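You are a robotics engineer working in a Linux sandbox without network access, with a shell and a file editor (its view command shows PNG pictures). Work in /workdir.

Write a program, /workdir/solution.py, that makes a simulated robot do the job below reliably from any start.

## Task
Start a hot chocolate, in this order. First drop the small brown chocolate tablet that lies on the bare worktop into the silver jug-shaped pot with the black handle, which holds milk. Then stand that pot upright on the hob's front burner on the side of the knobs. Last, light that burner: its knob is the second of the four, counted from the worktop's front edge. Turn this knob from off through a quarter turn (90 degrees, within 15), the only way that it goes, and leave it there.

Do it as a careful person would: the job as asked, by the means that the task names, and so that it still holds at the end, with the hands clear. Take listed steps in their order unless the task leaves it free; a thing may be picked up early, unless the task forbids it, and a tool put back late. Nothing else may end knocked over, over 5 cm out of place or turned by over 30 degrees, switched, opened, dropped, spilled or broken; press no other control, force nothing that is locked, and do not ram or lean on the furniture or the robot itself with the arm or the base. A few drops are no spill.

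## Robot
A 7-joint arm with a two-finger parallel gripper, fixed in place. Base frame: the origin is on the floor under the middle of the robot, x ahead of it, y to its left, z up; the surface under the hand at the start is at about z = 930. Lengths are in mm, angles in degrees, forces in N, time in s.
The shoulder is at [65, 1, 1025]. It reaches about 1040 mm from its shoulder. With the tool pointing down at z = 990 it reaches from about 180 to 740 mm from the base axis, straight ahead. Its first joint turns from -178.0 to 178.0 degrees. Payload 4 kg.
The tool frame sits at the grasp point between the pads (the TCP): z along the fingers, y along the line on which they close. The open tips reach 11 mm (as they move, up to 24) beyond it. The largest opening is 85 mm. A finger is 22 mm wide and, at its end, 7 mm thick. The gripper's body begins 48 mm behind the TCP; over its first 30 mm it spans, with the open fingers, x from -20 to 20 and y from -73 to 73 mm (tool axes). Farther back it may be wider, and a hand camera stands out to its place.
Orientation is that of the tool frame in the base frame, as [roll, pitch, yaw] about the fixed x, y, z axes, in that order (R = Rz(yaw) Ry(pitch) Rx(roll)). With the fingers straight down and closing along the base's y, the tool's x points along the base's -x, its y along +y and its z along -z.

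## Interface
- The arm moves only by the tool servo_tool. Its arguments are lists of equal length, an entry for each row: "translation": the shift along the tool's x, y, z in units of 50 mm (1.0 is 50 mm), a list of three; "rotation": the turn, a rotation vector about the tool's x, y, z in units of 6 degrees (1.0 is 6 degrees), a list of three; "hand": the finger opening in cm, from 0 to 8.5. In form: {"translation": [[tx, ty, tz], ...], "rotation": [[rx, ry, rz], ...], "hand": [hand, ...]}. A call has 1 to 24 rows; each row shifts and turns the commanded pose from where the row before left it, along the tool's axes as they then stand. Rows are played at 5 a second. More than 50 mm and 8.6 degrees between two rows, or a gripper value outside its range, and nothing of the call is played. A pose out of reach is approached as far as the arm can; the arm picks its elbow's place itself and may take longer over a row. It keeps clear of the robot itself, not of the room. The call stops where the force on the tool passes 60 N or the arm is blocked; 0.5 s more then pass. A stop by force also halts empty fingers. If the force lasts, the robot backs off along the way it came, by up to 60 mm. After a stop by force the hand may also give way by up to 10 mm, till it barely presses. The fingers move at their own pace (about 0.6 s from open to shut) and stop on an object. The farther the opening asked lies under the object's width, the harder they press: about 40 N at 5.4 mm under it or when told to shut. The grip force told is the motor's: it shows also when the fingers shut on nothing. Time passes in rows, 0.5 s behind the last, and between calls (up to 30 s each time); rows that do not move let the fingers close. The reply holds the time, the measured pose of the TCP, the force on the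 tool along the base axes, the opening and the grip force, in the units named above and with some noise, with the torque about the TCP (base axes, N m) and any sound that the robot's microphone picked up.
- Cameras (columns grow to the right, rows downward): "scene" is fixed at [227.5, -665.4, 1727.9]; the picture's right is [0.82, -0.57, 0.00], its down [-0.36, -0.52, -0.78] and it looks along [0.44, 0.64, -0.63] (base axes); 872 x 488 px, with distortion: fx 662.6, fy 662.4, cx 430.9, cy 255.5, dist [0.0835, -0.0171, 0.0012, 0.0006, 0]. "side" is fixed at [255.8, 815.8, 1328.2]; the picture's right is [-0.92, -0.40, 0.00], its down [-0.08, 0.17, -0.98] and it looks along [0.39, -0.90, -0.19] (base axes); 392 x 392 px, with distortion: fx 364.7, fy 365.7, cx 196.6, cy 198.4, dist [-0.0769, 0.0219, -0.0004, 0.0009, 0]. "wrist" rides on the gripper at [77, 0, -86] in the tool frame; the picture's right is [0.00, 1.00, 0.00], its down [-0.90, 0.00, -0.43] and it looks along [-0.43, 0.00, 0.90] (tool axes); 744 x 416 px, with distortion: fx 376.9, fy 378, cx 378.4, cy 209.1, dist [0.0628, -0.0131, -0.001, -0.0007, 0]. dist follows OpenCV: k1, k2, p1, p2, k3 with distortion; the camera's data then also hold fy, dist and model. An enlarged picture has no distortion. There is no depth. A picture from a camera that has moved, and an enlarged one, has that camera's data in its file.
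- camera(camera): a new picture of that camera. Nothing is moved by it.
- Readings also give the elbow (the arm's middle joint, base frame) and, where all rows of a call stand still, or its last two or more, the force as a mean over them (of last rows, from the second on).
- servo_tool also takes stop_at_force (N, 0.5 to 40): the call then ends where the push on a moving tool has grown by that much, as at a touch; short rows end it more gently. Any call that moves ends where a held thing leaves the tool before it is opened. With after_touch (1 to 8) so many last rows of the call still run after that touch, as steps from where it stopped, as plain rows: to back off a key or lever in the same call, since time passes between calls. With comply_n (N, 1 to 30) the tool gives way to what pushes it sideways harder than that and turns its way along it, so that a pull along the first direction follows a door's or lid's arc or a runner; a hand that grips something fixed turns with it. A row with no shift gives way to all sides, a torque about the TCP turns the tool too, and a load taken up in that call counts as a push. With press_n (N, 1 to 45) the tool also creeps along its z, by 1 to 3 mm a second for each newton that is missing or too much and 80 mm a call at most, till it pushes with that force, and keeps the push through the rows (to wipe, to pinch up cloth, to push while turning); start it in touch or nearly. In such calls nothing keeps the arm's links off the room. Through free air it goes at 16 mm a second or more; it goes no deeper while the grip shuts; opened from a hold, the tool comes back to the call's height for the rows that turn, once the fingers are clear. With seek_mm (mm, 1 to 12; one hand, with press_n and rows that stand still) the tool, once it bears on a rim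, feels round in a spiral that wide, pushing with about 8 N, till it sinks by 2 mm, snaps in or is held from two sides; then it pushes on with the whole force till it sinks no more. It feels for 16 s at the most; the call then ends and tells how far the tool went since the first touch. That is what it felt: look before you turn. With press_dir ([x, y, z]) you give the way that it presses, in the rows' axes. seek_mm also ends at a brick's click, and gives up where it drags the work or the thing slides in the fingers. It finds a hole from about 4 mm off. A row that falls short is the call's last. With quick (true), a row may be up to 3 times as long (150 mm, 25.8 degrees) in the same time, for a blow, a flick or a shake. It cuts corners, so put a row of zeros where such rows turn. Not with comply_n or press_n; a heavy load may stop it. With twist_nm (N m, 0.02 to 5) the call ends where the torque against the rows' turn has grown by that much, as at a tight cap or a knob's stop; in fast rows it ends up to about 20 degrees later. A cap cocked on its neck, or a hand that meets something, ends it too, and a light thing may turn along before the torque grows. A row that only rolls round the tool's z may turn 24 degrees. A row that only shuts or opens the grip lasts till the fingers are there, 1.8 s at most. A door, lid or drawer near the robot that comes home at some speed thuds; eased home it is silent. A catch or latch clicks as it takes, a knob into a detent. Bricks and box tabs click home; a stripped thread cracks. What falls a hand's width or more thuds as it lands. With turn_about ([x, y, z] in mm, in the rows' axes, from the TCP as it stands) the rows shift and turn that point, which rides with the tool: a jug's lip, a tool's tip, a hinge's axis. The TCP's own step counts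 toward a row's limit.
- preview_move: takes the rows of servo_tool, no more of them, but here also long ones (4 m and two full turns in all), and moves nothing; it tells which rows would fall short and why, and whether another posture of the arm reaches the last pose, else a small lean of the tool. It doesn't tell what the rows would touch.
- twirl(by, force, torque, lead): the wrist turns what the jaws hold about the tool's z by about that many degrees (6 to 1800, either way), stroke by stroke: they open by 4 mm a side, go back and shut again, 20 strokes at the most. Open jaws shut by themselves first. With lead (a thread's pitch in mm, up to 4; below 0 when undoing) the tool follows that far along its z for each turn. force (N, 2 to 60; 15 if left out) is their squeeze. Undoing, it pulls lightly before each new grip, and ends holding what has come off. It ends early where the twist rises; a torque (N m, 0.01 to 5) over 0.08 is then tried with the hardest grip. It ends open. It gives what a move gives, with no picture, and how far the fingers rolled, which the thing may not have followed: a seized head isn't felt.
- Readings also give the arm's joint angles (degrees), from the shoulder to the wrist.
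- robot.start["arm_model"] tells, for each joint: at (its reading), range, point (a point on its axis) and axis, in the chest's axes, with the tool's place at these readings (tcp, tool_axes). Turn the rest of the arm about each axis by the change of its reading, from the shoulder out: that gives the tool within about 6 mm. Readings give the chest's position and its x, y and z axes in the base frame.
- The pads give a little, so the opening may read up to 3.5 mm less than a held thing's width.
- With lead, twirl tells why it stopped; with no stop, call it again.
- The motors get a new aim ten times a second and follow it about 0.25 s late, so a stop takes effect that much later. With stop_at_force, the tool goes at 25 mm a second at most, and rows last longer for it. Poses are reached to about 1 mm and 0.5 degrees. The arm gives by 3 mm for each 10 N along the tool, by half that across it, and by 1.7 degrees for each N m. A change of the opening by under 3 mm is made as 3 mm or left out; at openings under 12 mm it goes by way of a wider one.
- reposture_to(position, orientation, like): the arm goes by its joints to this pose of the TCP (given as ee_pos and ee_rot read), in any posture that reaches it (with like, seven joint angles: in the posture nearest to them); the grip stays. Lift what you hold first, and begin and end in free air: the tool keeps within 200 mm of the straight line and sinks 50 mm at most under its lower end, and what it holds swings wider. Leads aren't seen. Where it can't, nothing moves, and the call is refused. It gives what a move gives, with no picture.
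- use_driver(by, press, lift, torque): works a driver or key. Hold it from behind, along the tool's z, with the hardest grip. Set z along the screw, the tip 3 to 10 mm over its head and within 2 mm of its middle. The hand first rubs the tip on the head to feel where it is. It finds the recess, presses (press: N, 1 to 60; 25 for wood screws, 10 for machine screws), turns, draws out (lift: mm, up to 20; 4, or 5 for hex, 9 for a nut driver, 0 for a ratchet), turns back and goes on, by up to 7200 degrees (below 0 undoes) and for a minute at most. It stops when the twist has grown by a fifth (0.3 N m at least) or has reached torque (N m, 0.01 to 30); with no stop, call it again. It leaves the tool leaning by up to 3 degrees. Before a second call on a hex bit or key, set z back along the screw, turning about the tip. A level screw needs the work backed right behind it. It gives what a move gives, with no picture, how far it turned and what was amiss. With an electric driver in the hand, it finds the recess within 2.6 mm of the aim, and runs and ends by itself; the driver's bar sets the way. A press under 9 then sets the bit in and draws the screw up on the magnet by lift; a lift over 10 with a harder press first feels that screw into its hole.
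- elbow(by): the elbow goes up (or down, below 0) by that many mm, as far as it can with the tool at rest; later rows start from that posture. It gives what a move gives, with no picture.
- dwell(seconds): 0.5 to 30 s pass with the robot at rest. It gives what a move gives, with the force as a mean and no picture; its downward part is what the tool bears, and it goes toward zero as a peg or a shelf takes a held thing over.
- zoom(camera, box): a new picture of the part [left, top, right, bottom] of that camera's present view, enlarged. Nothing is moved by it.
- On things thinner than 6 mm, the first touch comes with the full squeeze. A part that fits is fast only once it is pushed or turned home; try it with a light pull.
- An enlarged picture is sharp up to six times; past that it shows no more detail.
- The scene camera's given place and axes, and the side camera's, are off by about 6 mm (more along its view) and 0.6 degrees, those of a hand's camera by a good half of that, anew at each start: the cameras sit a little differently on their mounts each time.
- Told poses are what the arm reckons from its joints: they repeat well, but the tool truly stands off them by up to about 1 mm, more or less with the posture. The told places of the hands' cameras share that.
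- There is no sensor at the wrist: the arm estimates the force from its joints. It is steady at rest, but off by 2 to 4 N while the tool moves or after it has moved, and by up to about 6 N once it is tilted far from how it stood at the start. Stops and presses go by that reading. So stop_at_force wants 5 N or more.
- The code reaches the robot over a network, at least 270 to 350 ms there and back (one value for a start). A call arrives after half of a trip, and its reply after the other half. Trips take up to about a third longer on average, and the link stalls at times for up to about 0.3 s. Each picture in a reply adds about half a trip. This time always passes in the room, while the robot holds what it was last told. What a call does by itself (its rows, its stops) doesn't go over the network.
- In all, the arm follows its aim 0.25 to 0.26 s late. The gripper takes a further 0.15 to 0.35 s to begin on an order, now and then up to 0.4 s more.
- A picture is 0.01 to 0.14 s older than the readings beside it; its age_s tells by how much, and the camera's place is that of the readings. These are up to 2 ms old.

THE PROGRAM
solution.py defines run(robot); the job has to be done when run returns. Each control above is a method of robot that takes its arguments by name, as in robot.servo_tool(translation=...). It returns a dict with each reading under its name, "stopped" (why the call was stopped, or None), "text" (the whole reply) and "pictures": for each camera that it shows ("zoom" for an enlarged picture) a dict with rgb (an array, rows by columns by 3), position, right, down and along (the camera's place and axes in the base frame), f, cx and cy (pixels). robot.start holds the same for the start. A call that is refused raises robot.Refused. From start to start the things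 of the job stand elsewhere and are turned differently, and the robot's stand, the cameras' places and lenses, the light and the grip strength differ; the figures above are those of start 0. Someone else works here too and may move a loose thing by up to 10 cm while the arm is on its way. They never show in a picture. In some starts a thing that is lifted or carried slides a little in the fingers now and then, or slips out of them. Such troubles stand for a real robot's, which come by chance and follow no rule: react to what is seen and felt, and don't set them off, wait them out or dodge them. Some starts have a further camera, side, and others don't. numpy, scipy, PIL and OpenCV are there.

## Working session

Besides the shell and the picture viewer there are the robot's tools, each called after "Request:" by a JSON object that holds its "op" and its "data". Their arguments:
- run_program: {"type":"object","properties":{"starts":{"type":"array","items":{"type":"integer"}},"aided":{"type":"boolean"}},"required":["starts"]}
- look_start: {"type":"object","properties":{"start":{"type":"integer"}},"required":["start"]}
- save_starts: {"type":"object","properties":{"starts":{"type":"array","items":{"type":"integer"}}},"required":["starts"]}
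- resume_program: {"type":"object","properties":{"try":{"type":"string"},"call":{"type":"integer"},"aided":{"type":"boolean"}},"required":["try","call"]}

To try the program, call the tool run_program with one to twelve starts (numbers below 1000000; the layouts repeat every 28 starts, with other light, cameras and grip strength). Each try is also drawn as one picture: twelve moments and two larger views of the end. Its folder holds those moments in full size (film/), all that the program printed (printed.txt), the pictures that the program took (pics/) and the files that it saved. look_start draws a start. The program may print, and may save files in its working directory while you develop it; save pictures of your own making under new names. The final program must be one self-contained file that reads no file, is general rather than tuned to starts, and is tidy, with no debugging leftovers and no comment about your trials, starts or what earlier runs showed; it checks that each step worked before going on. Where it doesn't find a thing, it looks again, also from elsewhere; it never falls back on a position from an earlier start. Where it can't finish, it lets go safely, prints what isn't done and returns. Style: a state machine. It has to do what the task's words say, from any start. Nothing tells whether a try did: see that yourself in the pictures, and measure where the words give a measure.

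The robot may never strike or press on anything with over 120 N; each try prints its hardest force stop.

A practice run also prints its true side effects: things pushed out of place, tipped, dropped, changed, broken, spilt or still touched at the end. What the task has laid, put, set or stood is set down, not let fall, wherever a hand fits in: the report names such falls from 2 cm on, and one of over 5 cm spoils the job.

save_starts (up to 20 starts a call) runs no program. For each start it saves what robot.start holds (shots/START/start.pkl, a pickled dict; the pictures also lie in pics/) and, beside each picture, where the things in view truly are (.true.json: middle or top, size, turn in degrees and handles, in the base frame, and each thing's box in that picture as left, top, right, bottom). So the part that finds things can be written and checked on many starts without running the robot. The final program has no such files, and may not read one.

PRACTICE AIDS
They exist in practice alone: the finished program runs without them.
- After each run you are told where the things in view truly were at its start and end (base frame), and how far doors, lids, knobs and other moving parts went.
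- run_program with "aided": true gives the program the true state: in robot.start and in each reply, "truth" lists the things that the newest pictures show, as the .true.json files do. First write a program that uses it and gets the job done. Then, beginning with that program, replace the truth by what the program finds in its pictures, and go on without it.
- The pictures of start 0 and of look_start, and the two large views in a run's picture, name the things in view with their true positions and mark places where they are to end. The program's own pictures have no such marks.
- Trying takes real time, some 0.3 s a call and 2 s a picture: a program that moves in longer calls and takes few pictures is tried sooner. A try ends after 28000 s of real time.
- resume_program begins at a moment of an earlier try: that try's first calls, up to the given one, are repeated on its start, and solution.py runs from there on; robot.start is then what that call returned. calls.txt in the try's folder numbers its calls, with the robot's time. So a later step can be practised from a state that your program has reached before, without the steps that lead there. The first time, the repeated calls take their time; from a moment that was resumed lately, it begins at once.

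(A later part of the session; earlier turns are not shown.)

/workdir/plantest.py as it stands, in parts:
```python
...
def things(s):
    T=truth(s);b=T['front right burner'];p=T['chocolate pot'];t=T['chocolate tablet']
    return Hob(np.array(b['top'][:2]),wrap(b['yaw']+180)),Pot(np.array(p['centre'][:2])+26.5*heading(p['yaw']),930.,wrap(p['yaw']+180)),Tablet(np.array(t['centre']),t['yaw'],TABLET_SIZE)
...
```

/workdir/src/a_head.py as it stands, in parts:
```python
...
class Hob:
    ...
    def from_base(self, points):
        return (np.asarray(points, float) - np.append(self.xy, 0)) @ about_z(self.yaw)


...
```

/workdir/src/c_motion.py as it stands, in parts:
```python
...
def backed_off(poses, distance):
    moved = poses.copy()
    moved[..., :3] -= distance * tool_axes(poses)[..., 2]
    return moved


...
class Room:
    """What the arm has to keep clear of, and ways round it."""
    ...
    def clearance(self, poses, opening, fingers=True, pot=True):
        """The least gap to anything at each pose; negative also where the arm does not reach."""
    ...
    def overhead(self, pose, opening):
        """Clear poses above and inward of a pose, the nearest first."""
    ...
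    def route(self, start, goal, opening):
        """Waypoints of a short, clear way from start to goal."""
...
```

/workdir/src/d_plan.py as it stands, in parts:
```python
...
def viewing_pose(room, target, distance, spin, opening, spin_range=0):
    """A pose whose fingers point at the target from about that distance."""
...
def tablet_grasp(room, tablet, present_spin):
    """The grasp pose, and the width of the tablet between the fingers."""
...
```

```bash
cd /workdir && ls && wc -l src/*.py && cat src/a_head.py
```

```text
camlib.py
dbg.py
lib0.py
mont.py
pics
plantest.py
runs
shots
solution.py
src
start0
summ.py
v
  121 src/a_head.py
   75 src/aided_job.py
  246 src/c_motion.py
  106 src/d_plan.py
  548 total
"""Start a hot chocolate: tablet into the pot, pot onto the burner, knob a quarter turn.

Lengths are in mm and angles in degrees. A tool pose is the vector
[x, y, z, spin, lean_x, lean_y]: spin is the bearing of the hand camera and lean is the
way the fingers slant from straight down. The hob's frame has its origin under the target
burner, x toward the wall and y away from the knobs.
"""
import heapq
import itertools
from collections import Counter
from dataclasses import dataclass

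import cv2
import numpy as np
from scipy.ndimage import map_coordinates
from scipy.optimize import minimize
from scipy.spatial.transform import Rotation

# Heights of the surfaces, and the shapes of the things.
WORKTOP_Z = 930.0
GRATE_Z = 980.0
BURNERS = [(0, 0), (230, 0), (0, 230), (230, 230)]
KNOBS = [(-35, -190), (65, -190), (165, -190), (265, -190)]
TARGET_KNOB = KNOBS[1]
KNOB_DISC_Z = 950.0
KNOB_TOP_Z = 967.0
QUARTER_TURN = 90.0
POT_HEIGHT = 166.0
RIM_RADIUS = 55.0
RIM_FLARE = 11.0
POT_PROFILE = np.array([(54, 0), (64, 35), (61, 75), (46.5, 120), (55.5, 166)])
POT_HANDLE = np.array([(62, 141), (78, 139), (93, 135), (105, 124), (106, 105),
                       (106, 85), (105, 66), (95, 54), (78, 50)])
TABLET_SIZE = (36.0, 28.0, 20.0)

# Fixed furniture as boxes (low corner, high corner) in the hob's frame.
FURNITURE = np.array([
    [(-45, -2000, 1510), (500, 2000, 2400)],     # wall cabinets
    [(-75, -2000, 1570), (500, 2000, 2400)],     # their door knobs
    [(112, -1400, 1160), (500, -462, 1240)],     # dish rack
    [(385, -2000, 0), (900, 2000, 2400)],        # wall
    [(222, -1200, 0), (500, -675, 1160)],        # soap dispenser and tap
    [(140, 120, 0), (320, 340, 1110)],           # pan on the rear burner
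], float)
SURFACES = np.array([
    [(-295, -2000, 0), (500, 2000, WORKTOP_Z)],
    [(-108, -108, 0), (338, 338, GRATE_Z)],
    [(-55, -210, 0), (285, -170, KNOB_TOP_Z)],
], float)

# The arm.
SHOULDER = np.array([60.0, 0.0, 1025.0])
UPPER_ARM, FOREARM, WRIST_TO_TCP = 421.0, 314.5, 309.5
SHUT_TIP = 24.0
FULL_OPEN = 85.0
HOME = np.array([340.0, 0.0, 1185.0, 0.0, 0.0, 0.0])
HOME_JOINTS = [0, -5, 0, 85, 0, 100, 0]


class Trouble(Exception):
    """A step did not work out."""


def wrap(angle):
    return (angle + 180.0) % 360.0 - 180.0


def heading(angle):
    return np.stack([np.cos(np.radians(angle)), np.sin(np.radians(angle))], -1)


def bearing(vector):
    vector = np.asarray(vector)
    return np.degrees(np.arctan2(vector[..., 1], vector[..., 0]))


def unit(vectors):
    return vectors / np.maximum(np.linalg.norm(vectors, axis=-1, keepdims=True), 1e-9)


def about_z(angle):
    c, s = heading(angle)
    return np.array([[c, -s, 0], [s, c, 0], [0, 0, 1]])


def combinations(*choices):
    """Every combination of the choices, as one array for each of them."""
    return np.array(list(itertools.product(*choices)), float).T


@dataclass
class Hob:
    xy: np.ndarray
    yaw: float

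    def to_base(self, points):
        return np.asarray(points, float) @ about_z(self.yaw).T + np.append(self.xy, 0)

    def from_base(self, points):
        return (np.asarray(points, float) - np.append(self.xy, 0)) @ about_z(self.yaw)


@dataclass
class Pot:
    xy: np.ndarray
    foot: float
    handle: float

    @property
    def mouth(self):
        return np.append(self.xy, self.foot + POT_HEIGHT)

    def handle_points(self):
        return np.c_[self.xy + POT_HANDLE[:, :1] * heading(self.handle), self.foot + POT_HANDLE[:, 1]]


@dataclass
class Tablet:
    centre: np.ndarray
    yaw: float
    size: tuple
```

```bash
cd /workdir && cat src/c_motion.py
```

```text
# ---------------------------------------------------------------- poses and clearance

def make_poses(at, spin, lean):
    at, lean = np.atleast_2d(at), np.atleast_2d(lean)
    poses = np.zeros((max(len(at), np.size(spin), len(lean)), 6))
    poses[:, :3], poses[:, 3], poses[:, 4:] = at, spin, lean
    return poses


def lean_rotation(lean):
    return Rotation.from_rotvec(lean[..., [1, 0, 0]] * [1, -1, 0], degrees=True)


def tool_axes(poses):
    spin = Rotation.from_rotvec(poses[..., 3:4] * [0, 0, 1], degrees=True)
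    return (lean_rotation(poses[..., 4:]) * spin).as_matrix() * [1, -1, -1]


def backed_off(poses, distance):
    moved = poses.copy()
    moved[..., :3] -= distance * tool_axes(poses)[..., 2]
    return moved


def turned_about(pose, xy, angle):
    """The pose carried rigidly round a vertical axis."""
    turn = about_z(angle)[:2, :2]
    return np.r_[xy + turn @ (pose[:2] - xy), pose[2], pose[3] + angle, turn @ pose[4:]]


def outward(points):
    return bearing(np.asarray(points)[..., :2] - SHOULDER[:2])


def effort(a, b):
    """The length of a move, with a degree counted as 3 mm."""
    return np.linalg.norm((a - b) * [1, 1, 1, 3, 3, 3], axis=-1)


def between(a, b, spacing=15.0):
    return np.linspace(a, b, int(effort(a, b) / spacing) + 2)


def hand_spheres(opening):
    """The hand as spheres (x, y, z, radius) in the tool frame, the four finger spheres first."""
    half = opening / 2
    paired = [(0, half + 2, 8, 11), (0, half + 5, -12, 12), (0, 0.6 * half + 20, -38, 17),
              (0, 0.2 * half + 44, -60, 20), (55, 25, -150, 25)]
    single = [(0, 0, -80, 38), (0, 0, -115, 42), (0, 0, -160, 46), (0, 0, -210, 46), (0, 0, -260, 46),
              (0, 0, -WRIST_TO_TCP, 52), (85, 0, -95, 25), (-55, 0, -105, 28)]
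    return np.array([(x, side * y, z, r) for x, y, z, r in paired for side in (1, -1)] + single)


def arm_shape(poses):
    """Wrist and elbow places with the elbow up, and the degrees left before a joint's limit."""
    axes = tool_axes(poses)
    along = axes[..., 2]
    wrist = poses[:, :3] - WRIST_TO_TCP * along
    span = np.linalg.norm(wrist - SHOULDER, axis=1, keepdims=True)
    ahead = (wrist - SHOULDER) / span
    above = unit([0, 0, 1] - ahead * ahead[:, 2:])
    rise = np.arccos(np.clip((UPPER_ARM ** 2 + span ** 2 - FOREARM ** 2) / (2 * UPPER_ARM * span), -1, 1))
    elbow = SHOULDER + UPPER_ARM * (ahead * np.cos(rise) + above * np.sin(rise))
    forearm = unit(wrist - elbow)
    bend = np.degrees(np.arccos(np.clip(np.sum(forearm * unit(elbow - SHOULDER), 1), -1, 1)))
    pitch = np.degrees(np.arccos(np.clip(np.sum(forearm * along, 1), -1, 1)))
    roll = np.degrees(np.arctan2(np.sum(forearm * axes[..., 1], 1), np.sum(forearm * axes[..., 0], 1)))
    nominal = poses[:, 3] - outward(wrist)
    roll = nominal + wrap(roll - nominal)
    slack = np.min([bend - 27, 138 - bend, pitch - 18, 113 - pitch, 160 - np.abs(roll)], axis=0)
    return wrist, elbow, slack


def box_distance(points, boxes):
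    outside = np.maximum(boxes[:, 0] - points[..., None, :], points[..., None, :] - boxes[:, 1])
    return (np.linalg.norm(np.maximum(outside, 0), axis=-1) + np.minimum(outside.max(-1), 0)).min(-1)


def pot_distance(points, pot):
    radial = np.linalg.norm(points[..., :2] - pot.xy, axis=-1)
    gaps = []
    for radius, top in ((64, 80), (56, POT_HEIGHT)):
        side, over = radial - radius, points[..., 2] - pot.foot - top
        gaps.append(np.hypot(np.maximum(side, 0), np.maximum(over, 0)) + np.minimum(np.maximum(side, over), 0))
    gaps.append(np.linalg.norm(points[..., None, :] - pot.handle_points(), axis=-1).min(-1) - 11)
    return np.min(gaps, axis=0)


class Room:
    """What the arm has to keep clear of, and ways round it."""

    def __init__(self):
        self.hob = None
        self.pot = None

    def clearance(self, poses, opening, fingers=True, pot=True):
        """The least gap to anything at each pose; negative also where the arm does not reach."""
        poses = np.atleast_2d(poses)
        spheres = hand_spheres(opening)[0 if fingers else 4:]
        wrist, elbow, slack = arm_shape(poses)
        hand = poses[:, None, :3] + np.einsum("nij,kj->nki", tool_axes(poses), spheres[:, :3])
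        links = [wrist + (elbow - wrist) * share for share in np.linspace(0.2, 1, 5)]
        points = np.concatenate([hand, np.stack(links, 1)], 1)
        gaps = np.full(points.shape[:2], 200.0)
        if self.hob is not None:
            gaps = np.minimum(gaps, box_distance(self.hob.from_base(points), np.r_[FURNITURE, SURFACES]))
        if self.pot is not None and pot:
            gaps = np.minimum(gaps, pot_distance(points, self.pot))
        gap = (gaps - np.r_[spheres[:, 3], [50.0] * len(links)]).min(1)
        return np.where(slack < 0, np.minimum(gap, slack), gap)

    def overhead(self, pose, opening):
        """Clear poses above and inward of a pose, the nearest first."""
        top = self.pot.mouth[2] if self.pot is not None else WORKTOP_Z + POT_HEIGHT
        heights = {max(pose[2], z) for z in (1060.0, top + 50, top + 75)}
        back, lean, z = combinations(range(0, 301, 60), range(0, 41, 10), sorted(heights))
        way = heading(outward(pose))
        poses = make_poses(np.c_[pose[:2] - back[:, None] * way, z], pose[3], lean[:, None] * way)
        poses = poses[self.clearance(poses, opening) > 20]
        return poses[np.argsort(effort(poses, pose))]

    def route(self, start, goal, opening):
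        """Waypoints of a short, clear way from start to goal."""
        ends = np.array([start, goal])
        end_gaps = self.clearance(ends, opening)

        def free(a, b):
            poses = between(a, b)
            near_ends = [gap - 3 + 0.05 * effort(poses, end) for gap, end in zip(end_gaps, ends)]
            return np.all(self.clearance(poses, opening) > np.minimum(np.min(near_ends, axis=0), 18))

        if free(start, goal):
            return [goal]
        hubs = make_poses(HOME[:3], np.linspace(start[3], goal[3], 3), (0, 0))
        nodes = np.vstack([ends, hubs] + [backed_off(ends, distance) for distance in (40, 90, 150, 220)]
                          + [self.overhead(end, opening)[:40] for end in ends])
        queue, reached = [(0.0, 0.0, [0])], set()
        while queue:
            _, spent, path = heapq.heappop(queue)
            last = path[-1]
            if last in reached or (last and not free(nodes[path[-2]], nodes[last])):
                continue
            if last == 1:
                return list(nodes[path[1:]])
            reached.add(last)
            costs = spent + effort(nodes, nodes[last]) + 20
            for node in set(range(len(nodes))) - reached:
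                heapq.heappush(queue, (costs[node] + effort(nodes[node], goal), costs[node], path + [node]))
        raise Trouble("there is no clear way for the arm")


# ---------------------------------------------------------------- moving

class Arm:
    """Moves the tool through poses and keeps the newest readings."""

    def __init__(self, robot, room):
        self.robot = robot
        self.room = room
        self.reading = robot.start
        self.asked_opening = min(self.width, FULL_OPEN)

    @property
    def position(self):
        return np.array(self.reading["ee_pos"], float)

    @property
    def axes(self):
        return Rotation.from_euler("xyz", self.reading["ee_rot"], degrees=True).as_matrix()

    @property
    def width(self):
        return self.reading["grip_width"]

    @property
    def force(self):
        return np.array(self.reading["force"], float)

    @property
    def pose(self):
        axes = self.axes
        lean = unit(axes[:2, 2]) * np.degrees(np.arccos(np.clip(-axes[2, 2], -1, 1)))
        spin = bearing(lean_rotation(lean).inv().apply(axes[:, 0]))
        nominal = outward(self.position) + self.reading["joint angles"][6]
        return np.r_[self.position, nominal + wrap(spin - nominal), lean]

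    def play(self, poses, **options):
        """One call of the servo through these poses, a row for each."""
        places = np.vstack([self.position, poses[:, :3]])
        frames = np.concatenate([[self.axes], tool_axes(poses)])
        shifts = np.einsum("nji,nj->ni", frames[:-1], np.diff(places, axis=0))
        turns = Rotation.from_matrix(frames[:-1].transpose(0, 2, 1) @ frames[1:]).as_rotvec(degrees=True)
        self.reading = self.robot.servo_tool(
            translation=(shifts / 50).tolist(), rotation=(turns / 6).tolist(),
            hand=[self.asked_opening / 10] * len(poses), **options)
        return self.reading["stopped"]

    def follow(self, waypoints, step=40.0, turn=7.5, **options):
        """Go through the waypoints, easing in and out. Returns why it stopped, or None."""
        path = np.vstack([self.pose, waypoints])
        legs = np.diff(path, axis=0)
        turning = np.hypot(legs[:, 3], np.linalg.norm(legs[:, 4:], axis=1)) * 1.1
        marks = np.r_[0, np.cumsum(np.maximum(np.linalg.norm(legs[:, :3], axis=1) / step, turning / turn) + 1e-6)]
        ends = np.linspace(0, marks[-1], int(marks[-1] / 22) + 2)
        for begin, end in zip(ends, ends[1:]):
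            count = int(np.ceil(end - begin)) + 2
            pace = np.minimum(np.minimum(np.arange(1, count + 1), np.arange(count, 0, -1)), 3)
            stations = begin + (end - begin) * np.cumsum(pace) / pace.sum()
            stopped = self.play(np.stack([np.interp(stations, marks, column) for column in path.T], 1), **options)
            if stopped:
                return stopped
        return None

    def move(self, waypoints, **options):
        """Follow waypoints in free air, where any stop or shortfall is trouble."""
        stopped = self.follow(waypoints, **options)
        if stopped:
            raise Trouble(f"the arm was stopped ({stopped})")
        if np.linalg.norm(self.position - np.atleast_2d(waypoints)[-1][:3]) > 15:
            raise Trouble("the arm fell short of its aim")

    def travel(self, goal, **options):
        self.move(self.room.route(self.pose, goal, max(self.width, self.asked_opening)), **options)

    def grip(self, opening):
        """Set the fingers with the arm at rest and return the width that they end at."""
        self.asked_opening = opening
        self.reading = self.robot.servo_tool(
            translation=[[0, 0, 0]] * 3, rotation=[[0, 0, 0]] * 3, hand=[opening / 10] * 3)
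        return self.width

    def rest(self, seconds=0.5):
        self.reading = self.robot.dwell(seconds=seconds)

    def unfold(self):
        """Draw back from the worktop and take the elbow-up posture that the planning assumes."""
        lifted = self.pose
        lifted[2] = max(lifted[2], HOME[2] - 30)
        inward = lifted.copy()
        inward[:3] = np.r_[HOME[0] * unit(lifted[:2]), HOME[2]]
        self.follow([lifted, inward])
        orientation = Rotation.from_matrix(tool_axes(HOME)).as_euler("xyz", degrees=True)
        self.reading = self.robot.reposture_to(
            position=HOME[:3].tolist(), orientation=orientation.tolist(), like=HOME_JOINTS)
```

```bash
cd /workdir && cat src/d_plan.py src/aided_job.py; cat plantest.py camlib.py mont.py
```

```text
# ---------------------------------------------------------------- choosing poses

CAMERA_AT = np.array([77.0, 0.0, -86.0])
RIM_GRIP_DEPTH = 15.0
RIM_OPENING = 40.0
RIM_SAG = 3.0
CARRY_GAP = 20.0
KNOB_OPENING = 36.0


def cheapest(poses, cost, gap, what, least=2.0, plenty=25.0):
    """The clear pose of least cost; a narrow gap counts as cost too."""
    if not np.any(gap > least):
        raise Trouble(f"no clear pose {what}")
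    return poses[np.argmin(np.where(gap > least, cost + 2 * np.maximum(plenty - gap, 0), np.inf))]


def viewing_pose(room, target, distance, spin, opening, spin_range=0):
    """A pose whose fingers point at the target from about that distance."""
    lean, extra, swing = combinations(range(0, 56, 5), (0, -20, 30, 60), np.linspace(-spin_range, spin_range, 5))
    poses = make_poses(target, spin + swing, lean[:, None] * heading(outward(target)))
    poses = backed_off(poses, (distance + extra)[:, None])
    cost = lean + np.abs(extra) + 0.2 * np.abs(swing)
    return cheapest(poses, cost, room.clearance(poses, opening), "to look from", least=12.0, plenty=30.0)


def tablet_grasp(room, tablet, present_spin):
    """The grasp pose, and the width of the tablet between the fingers."""
    quarter, skew, tilt, roll = combinations(range(-4, 5), (0, -8, 8, -16, 16), range(-50, 51, 5), (0, -6, 6))
    spin = wrap(tablet.yaw) + 90 * quarter + skew
    lean = tilt[:, None] * heading(spin) + roll[:, None] * heading(spin + 90)
    width = np.where(quarter % 2 == 0, tablet.size[1], tablet.size[0])
    poses = make_poses(tablet.centre, spin, lean)
    slant = np.radians(np.abs(tilt))
    lowest = 22 * np.cos(slant) + 11 * np.sin(slant) + 25 * np.sin(np.radians(np.abs(roll)))
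    height = lowest + 3 - tablet.size[2] / 2
    poses = backed_off(poses, np.minimum(height / np.cos(slant), 16)[:, None])
    poses[:, 2] = tablet.centre[2] + height
    usable = arm_shape(poses)[2] > 0
    poses, width = poses[usable], width[usable]
    cost = (np.abs(tilt) + 3 * np.abs(roll) + 1.5 * np.abs(skew) + 0.15 * np.abs(spin - present_spin))[usable]
    cost += 1.5 * (width - tablet.size[1])
    opening = tablet.size[0] + 24
    gap = np.min([room.clearance(poses, opening, fingers=False), room.clearance(backed_off(poses, 35), opening),
                  room.clearance(backed_off(poses, 80), opening)], axis=0)
    best = cheapest(np.c_[poses, width], cost, gap, "to take the tablet", plenty=18.0)
    return best[:6], best[6]


def rim_grip(pot_xy, foot, side, hand, flare):
    """The pose that pinches the pot's wall at the bearing side; hand (1 or -1) picks the camera's side."""
    side = np.atleast_1d(side)
    radius = RIM_RADIUS - 0.5 - RIM_GRIP_DEPTH * np.tan(np.radians(RIM_FLARE))
    at = np.c_[pot_xy + radius * heading(side), np.full(len(side), foot + POT_HEIGHT - RIM_GRIP_DEPTH)]
    spin = outward(at) + wrap(side + 90 * hand - outward(at))
    return make_poses(at, spin, -flare * heading(side))


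def carry_poses(start, from_xy, to_xy, turn):
    """The tool's poses while the held pot moves level from one place to another and turns."""
    poses = np.array([turned_about(start, from_xy, turn * share) for share in np.linspace(0, 1, 12)])
    poses[:, :2] += np.linspace(0, 1, 12)[:, None] * (to_xy - from_xy)
    return poses


def knob_turn(room, at, start_angle, end_angle):
    """The poses in which the shut fingers turn the knob's blade from one angle to another."""
    options = []
    for flip, lean, way in combinations((0, -180, 180), range(0, 25, 3), (0, -30, 30, -60, 60)).T:
        spins = room.hob.yaw + flip + np.linspace(start_angle, end_angle, 7)
        height = KNOB_DISC_Z + SHUT_TIP + 2 + 11 * np.sin(np.radians(lean))
        lean_to = heading(outward(at) + way)
        place = np.append(at - lean_to * (height - KNOB_TOP_Z + 7) * np.tan(np.radians(lean)), height)
        poses = make_poses(place, spins, lean * lean_to)
        gap = min(room.clearance(poses, KNOB_OPENING, fingers=False).min(),
                  room.clearance(backed_off(poses[[0, -1]], 50), KNOB_OPENING).min())
        options.append((poses, 2 * lean + 0.05 * abs(way), gap))
    poses, cost, gap = (np.array(column) for column in zip(*options))
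    return cheapest(poses, cost, gap, "to turn the knob")


def pot_plan(room, pot, present_spin):
    """Where to pinch the rim, and how far to turn the pot on its way to the burner."""
    hob = room.hob
    knob_bearing = hob.yaw + bearing(TARGET_KNOB)
    options = []
    for offset, hand in combinations(range(-90, 91, 10), (1, -1)).T:
        side = outward(pot.xy) + 180 + offset
        grasp = rim_grip(pot.xy, pot.foot, side, hand, RIM_FLARE)
        if abs(wrap(side - pot.handle)) < 40:
            continue
        pick_gap = room.clearance(np.r_[grasp, backed_off(grasp, 60)], RIM_OPENING, pot=False).min()
        lifted = rim_grip(pot.xy, GRATE_Z + CARRY_GAP, side, hand, RIM_FLARE + RIM_SAG)[0]
        for end_offset in range(-60, 61, 10):
            turn = wrap(outward(hob.xy) - outward(pot.xy)) + end_offset - offset
            gap = room.clearance(carry_poses(lifted, pot.xy, hob.xy, turn), 0, pot=False).min()
            handle_off_knob = abs(wrap(pot.handle + turn - knob_bearing))
            handle_off_pan = abs(wrap(pot.handle + turn - hob.yaw - 90))
            cost = (0.3 * abs(offset) + 0.6 * abs(end_offset) + 0.1 * abs(turn)
                    + 0.05 * abs(grasp[0, 3] - present_spin) + max(70 - handle_off_knob, 0))
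            options.append((np.r_[grasp[0], turn], cost, min(gap, pick_gap)))
    plans, cost, gap = (np.array(column) for column in zip(*options))
    best = cheapest(plans, cost, gap, "to carry the pot")
    return best[:6], best[6]

import pickle
class Dev:
    def __init__(s,robot):
        s.robot=robot;s.room=Room();s.arm=Arm(robot,s.room);s.n=0;s.known={}
    def log(s,*a):
        l=s.arm.reading
        print(*a,'t',l['t'],s.arm.pose.round(1).tolist(),'F',l['force'],l['ft_torque'],'w',l['grip_width'],l['grasp_force'],'q',l['joint angles'],l['stopped'],[x for x in l['text'].split('\n') if x.split(':')[0] not in ('t','ee_pos','ee_rot','force','ft_torque','grip_width','grasp_force','joint angles','elbow','chest position','chest axes',"joints allow a turn about the tool's z of")])
    def see(s,cam,label):
        r=s.robot.camera(camera=cam)
        for x in r['truth']:
            old=s.known.get(x['name'])
            if old and 'choc' in x['name'] and old['centre']!=x['centre']: print('   truth',label,x['name'],x['centre'],x['yaw'],x['tilt'])
            s.known[x['name']]=x
        s.n+=1
        pickle.dump(dict(pic=r['pictures'][cam],truth=dict(s.known),label=label,cam=cam,reading={k:v for k,v in s.arm.reading.items() if k not in('pictures','truth')}),open(f'v{s.n:02d}_{label}.pkl','wb'))
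        T=s.known;b=T['front right burner'];p=T['chocolate pot'];t=T['chocolate tablet']
        s.room.hob=Hob(np.array(b['top'][:2]),wrap(b['yaw']+180))
        s.room.pot=Pot(np.array(p['centre'][:2])+26.5*heading(p['yaw']),p['foot_top_z'][0],wrap(p['yaw']+180))
        s.tab=Tablet(np.array(t['centre']),t['yaw'],TABLET_SIZE)
    def run(s):
        arm,room=s.arm,s.room
        arm.unfold();s.log('home');s.see('scene','home');hob=room.hob
        tg=hob.to_base([40,-110,965]);o=outward(tg)
        for k in (90,-90):
            arm.travel(viewing_pose(room,tg,170,o+k,85));s.log('hob');s.see('wrist','hob')
        arm.travel(viewing_pose(room,room.pot.mouth,75,arm.pose[3],85,60));s.log('potview');s.see('wrist','potview')
        for attempt in range(3):
            for k in range(4):
                g,w=tablet_grasp(room,s.tab,arm.pose[3]);old=s.tab.centre;arm.asked_opening=w+24
                arm.travel(backed_off(g,80));s.log('pre');s.see('wrist','tabpre')
                if np.linalg.norm(old-s.tab.centre)>3: continue
                arm.move([backed_off(g,35)]);s.see('wrist','tabnear')
                if np.linalg.norm(old-s.tab.centre)<3: break
            arm.follow([g],step=12,stop_at_force=12);s.log('at');arm.grip(0);s.log('grip')
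            up=g.copy();up[2]+=25
            st=arm.follow([up],step=15);s.log('lift');s.see('wrist','tabheld')
            try:
                for k in range(3):
                    old=room.pot.xy
                    arm.travel(viewing_pose(room,room.pot.mouth,65,arm.pose[3],28,60));s.log('over');s.see('wrist','over')
                    if np.linalg.norm(old-room.pot.xy)<3:break
                p=arm.pose;p=make_poses(room.pot.mouth-[0,0,5],p[3],p[4:]*.5)[0]
                arm.move([p],step=15);s.log('in');s.see('wrist','in')
                if arm.width<10: raise Trouble('lost')
                break
            except Trouble as e:
                s.log('TROUBLE',e);s.see('scene','lost');arm.grip(60)
                if np.linalg.norm(s.tab.centre[:2]-room.pot.xy)<50: break
        arm.grip(w+10);s.log('drop');p=arm.pose;p[2]+=70
        arm.move([p],step=25);s.see('wrist','dropped')
        for attempt in range(3):
            for k in range(3):
                pot=room.pot;g,turn=pot_plan(room,pot,arm.pose[3]);arm.asked_opening=RIM_OPENING
                arm.travel(backed_off(g,70));s.log('prepot');s.see('wrist','prepot')
                if np.linalg.norm(pot.xy-room.pot.xy)<3:break
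            arm.follow([g],step=15,stop_at_force=12);s.log('atpot');arm.grip(0);s.log('grip');s.see('wrist','gripped')
            up=g.copy();up[2]+=GRATE_Z+CARRY_GAP-pot.foot;up[4:]*=14/11
            st=arm.follow([up],step=15);s.log('lift');s.see('wrist','lifted')
            if not st:
                st=arm.follow(carry_poses(up,pot.xy,hob.xy,turn),step=22,turn=5);s.log('carried');s.see('wrist','carried')
            if not st: break
            s.see('scene','potlost');arm.grip(40);p=arm.pose;p[2]+=30;arm.follow([p])
            if s.known['chocolate pot']['tilt']>10: return
        p=arm.pose;p[2]-=35
        arm.follow([p],step=4,stop_at_force=10);s.log('down');s.see('wrist','down')
        arm.grip(RIM_OPENING);s.log('open')
        p=backed_off(arm.pose,50);p[4:]*=1.4;arm.follow([p],step=15);s.log('off');s.see('wrist','placed')
        kxy=hob.to_base([*TARGET_KNOB,0])[:2];K=knob_turn(room,kxy,0,90);arm.asked_opening=KNOB_OPENING
        arm.travel(backed_off(K[0],50));s.log('preknob');s.see('wrist','knob0');s.see('scene','placedscene')
        arm.follow([K[0]],step=12,stop_at_force=10);s.log('atknob');arm.grip(0);s.log('grip')
        arm.follow(K[1:4],turn=5);s.log('turn');arm.follow(K[4:],turn=5);s.log('turn')
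        arm.grip(KNOB_OPENING);arm.follow([backed_off(K[-1],50)]);s.see('wrist','knob1')
        arm.travel(room.overhead(arm.pose,40)[0]);s.log('end')
def run(robot): Dev(robot).run()
import numpy as np,pickle,time
src=''.join(open(f'src/{n}.py').read() for n in ('a_head','c_motion','d_plan'));exec(src)
from camlib import truth
np.set_printoptions(precision=0,suppress=True,linewidth=200)
def things(s):
    T=truth(s);b=T['front right burner'];p=T['chocolate pot'];t=T['chocolate tablet']
    return Hob(np.array(b['top'][:2]),wrap(b['yaw']+180)),Pot(np.array(p['centre'][:2])+26.5*heading(p['yaw']),930.,wrap(p['yaw']+180)),Tablet(np.array(t['centre']),t['yaw'],TABLET_SIZE)
if __name__=='__main__':
  for s in range(28):
    t0=time.time();room=Room();room.hob,room.pot,tab=things(s);hob=room.hob;pot=room.pot
    tg=hob.to_base([40,-110,965]);o=outward(tg)
    v1=viewing_pose(room,tg,170,o+90,85);v2=viewing_pose(room,tg,170,o-90,85)
    n=[len(room.route(HOME,v1,85)),len(room.route(v1,v2,85))]
    g,w=tablet_grasp(room,tab,0);pre=backed_off(g,80);n.append(len(room.route(v2,pre,60)))
    vp=viewing_pose(room,pot.mouth,75,g[3],28,60);n.append(len(room.route(g+[0,0,25,0,0,0],vp,28)))
    pg,turn=pot_plan(room,pot,vp[3]);n.append(len(room.route(vp,backed_off(pg,60),40)))
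    room.pot=Pot(hob.xy,980.,pot.handle+turn)
    k=knob_turn(room,hob.to_base([*TARGET_KNOB,0])[:2],0,90)
    print(s,'v',v1[3:],v2[3:],'tab',g[2:],w,'skew',round(wrap((g[3]-tab.yaw)*4)/4),room.clearance(g,60,fingers=False),'pot',pg[3:],round(turn),'h',round(wrap(room.pot.handle-hob.yaw)),'knob',k[0][2:],room.clearance(k,36,fingers=False).min().round(),n,round(time.time()-t0,1))
import numpy as np,cv2,json,pickle
def loadpic(base):
    base=base[:-4] if base.endswith('.png') else base
    d=json.load(open(base+'.json'));d['rgb']=cv2.imread(base+'.png')[:,:,::-1].copy();return d
class Cam:
    def __init__(s,d):
        s.rgb=d['rgb'];s.p=np.array(d['position'],float);s.R=np.array([d['right'],d['down'],d['along']],float)
        s.K=np.array([[d['f'],0,d['cx']],[0,d.get('fy',d['f']),d['cy']],[0,0,1]]);s.d=np.array(d.get('dist',[0]*5),float)
    def proj(s,P):
        P=np.asarray(P,float);c=(P-s.p)@s.R.T;x=c[...,0]/c[...,2];y=c[...,1]/c[...,2];r=x*x+y*y;k1,k2,p1,p2,k3=s.d
        g=1+r*(k1+r*k2);u=x*g+2*p1*x*y+p2*(r+2*x*x);v=y*g+p1*(r+2*y*y)+2*p2*x*y
        return np.stack([u*s.K[0,0]+s.K[0,2],v*s.K[1,1]+s.K[1,2]],-1)
    def ray(s,uv):
        n=cv2.undistortPoints(np.array(uv,float).reshape(-1,1,2),s.K,s.d).reshape(-1,2)
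        r=np.c_[n,np.ones(len(n))]@s.R;return r/np.linalg.norm(r,axis=1)[:,None]
    def onz(s,uv,z):
        r=s.ray(uv);return s.p+r*((z-s.p[2])/r[:,2])[:,None]
    def plane(s,o,ex,ey,nx,ny):
        g=np.array(o,float)+np.arange(nx)[None,:,None]*np.array(ex,float)+np.arange(ny)[:,None,None]*np.array(ey,float)
        uv=s.proj(g).astype(np.float32);return cv2.remap(s.rgb,uv[...,0],uv[...,1],cv2.INTER_CUBIC)
def truth(s):
    return {x['name']:x for x in json.load(open(f'shots/{s}/pics/000_scene.true.json'))['things']}
def hobframe(s):
    T=truth(s);b=np.array(T['front right burner']['top'][:2]+[0]);a=np.radians(T['front right burner']['yaw']+180)
    return b,np.array([[np.cos(a),-np.sin(a),0],[np.sin(a),np.cos(a),0],[0,0,1]])
def grid(im,x0,dx,y0,dy,step):
    im=np.ascontiguousarray(im[:,:,::-1]);h,w=im.shape[:2]
    for v in np.arange(-2000,3000,step):
        c=int(round((v-x0)/dx));r=int(round((v-y0)/dy))
        if 0<=c<w: im[::4,c]=(0,255,255);cv2.putText(im,str(v),(c+2,12),0,0.4,(0,255,255),1)
        if 0<=r<h: im[r,::4]=(0,255,255);cv2.putText(im,str(v),(2,r-2),0,0.4,(0,255,255),1)
    return im
import cv2,numpy as np,sys
def mont(files,cols,out,scale=1.0,labels=None):
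    ims=[]
    for i,f in enumerate(files):
        im=cv2.imread(f) if isinstance(f,str) else f.copy()
        im=cv2.resize(im,None,fx=scale,fy=scale,interpolation=cv2.INTER_AREA if scale<1 else cv2.INTER_CUBIC)
        if labels: cv2.putText(im,str(labels[i]),(5,22),0,0.7,(0,255,255),2)
        ims.append(im)
    h=max(i.shape[0] for i in ims);w=max(i.shape[1] for i in ims)
    rows=(len(ims)+cols-1)//cols
    M=np.zeros((rows*h,cols*w,3),np.uint8)
    for k,im in enumerate(ims):
        r,c=divmod(k,cols);M[r*h:r*h+im.shape[0],c*w:c*w+im.shape[1]]=im
    cv2.imwrite(out,M)
```

```bash
cd /workdir && cat > rt.py <<'E'
from plantest import *
np.set_printoptions(precision=1,suppress=True,linewidth=200)
for s in (0,1,9,11):
    room=Room();room.hob,room.pot,tab=things(s);pot=room.pot
    g,w=tablet_grasp(room,tab,0);up=g+[0,0,25,0,0,0]
    print(s,'tab hob',room.hob.from_base(tab.centre),'g',g,w)
    print(' gaps g',room.clearance(g,28),'up',room.clearance(up,28),[room.clearance(backed_off(up,d),28)[0].round() for d in (0,20,40,90,150,220)],[room.clearance(backed_off(g,d),28)[0].round() for d in (0,20,40,80,90,150,220)])
    o=room.overhead(up,28);print(' n overhead',len(o),o[:3])
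    vp=viewing_pose(room,pot.mouth,65,g[3],28,60);print(' vp',vp,room.clearance(vp,28))
    for a in (up,backed_off(g,80)):
        try: print(room.route(a,vp,28))
        except Trouble as e: print(e)
E
python rt.py
```

```text
0 tab hob [ 123. -537.  940.] g [ 808.1 -329.2  956.9  -16.    38.5  -11. ] 36.0
 gaps g [9.8] up [25.7] [np.float64(26.0), np.float64(11.0), np.float64(3.0), np.float64(26.0), np.float64(24.0), np.float64(72.0)] [np.float64(10.0), np.float64(25.0), np.float64(24.0), np.float64(22.0), np.float64(26.0), np.float64(4.0), np.float64(47.0)]
 n overhead 31 [[ 753.2 -305.  1060.   -16.    36.6  -16.1]
 [ 753.2 -305.  1146.   -16.    36.6  -16.1]
 [ 753.2 -305.  1171.   -16.    36.6  -16.1]]
 vp [ 550.  -218.6 1161.   -16.     0.    -0. ] [46.]
there is no clear way for the arm
[array([ 704. , -290.3, 1146. ,  -16. ,   27.3,  -12.3]), array([ 550. , -218.6, 1161. ,  -16. ,    0. ,   -0. ])]
1 tab hob [ 167. -611.  940.] g [ 749.7 -356.2  955.6    1.    50.     0.9] 36.0
 gaps g [9.4] up [28.3] [np.float64(28.0), np.float64(15.0), np.float64(3.0), np.float64(19.0), np.float64(65.0), np.float64(110.0)] [np.float64(9.0), np.float64(22.0), np.float64(28.0), np.float64(20.0), np.float64(24.0), np.float64(65.0), np.float64(100.0)]
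 n overhead 30 [[ 643.1 -301.2 1060.     1.    35.5  -18.4]
 [ 589.8 -273.6 1060.     1.    26.7  -13.8]
 [ 643.1 -301.2 1146.     1.    35.5  -18.4]]
 vp [ 469.9 -157.2 1161.     1.     0.    -0. ] [37.3]
there is no clear way for the arm
[array([ 532. , -268.3, 1146. ,    1. ,   17.4,   -9.9]), array([ 469.9, -157.2, 1161. ,    1. ,    0. ,   -0. ])]
9 tab hob [ 157. -569.  940.] g [ 842.1 -306.8  955.6  -36.    40.5  -29.4] 36.0
 gaps g [9.4] up [18.4] [np.float64(18.0), np.float64(14.0), np.float64(3.0), np.float64(10.0), np.float64(48.0), np.float64(52.0)] [np.float64(9.0), np.float64(22.0), np.float64(28.0), np.float64(15.0), np.float64(16.0), np.float64(48.0), np.float64(38.0)]
 n overhead 41 [[ 730.4 -263.  1060.   -36.    37.2  -14.6]
 [ 730.4 -263.  1060.   -36.    27.9  -11. ]
 [ 674.5 -241.1 1060.   -36.    37.2  -14.6]]
 vp [ 513.7  -76.7 1161.   -36.     0.    -0. ] [46.]
there is no clear way for the arm
[array([ 513.7,  -76.7, 1161. ,  -36. ,    0. ,   -0. ])]
11 tab hob [ 185. -526.  940.] g [ 818.9 -326.2  955.6   25.    45.3   21.1] 28.0
 gaps g [9.4] up [15.9] [np.float64(16.0), np.float64(6.0), np.float64(3.0), np.float64(-8.0), np.float64(34.0), np.float64(79.0)] [np.float64(9.0), np.float64(22.0), np.float64(24.0), np.float64(4.0), np.float64(2.0), np.float64(34.0), np.float64(82.0)]
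 n overhead 32 [[ 708.6 -278.8 1060.    25.    36.7  -15.8]
 [ 653.5 -255.1 1060.    25.    27.6  -11.8]
 [ 653.5 -255.1 1060.    25.    36.7  -15.8]]
 vp [ 473.7 -150.7 1161.    25.     0.    -0. ] [46.]
there is no clear way for the arm
[array([ 473.7, -150.7, 1171. ,   25. ,    0. ,   -0. ]), array([ 473.7, -150.7, 1161. ,   25. ,    0. ,   -0. ])]
```

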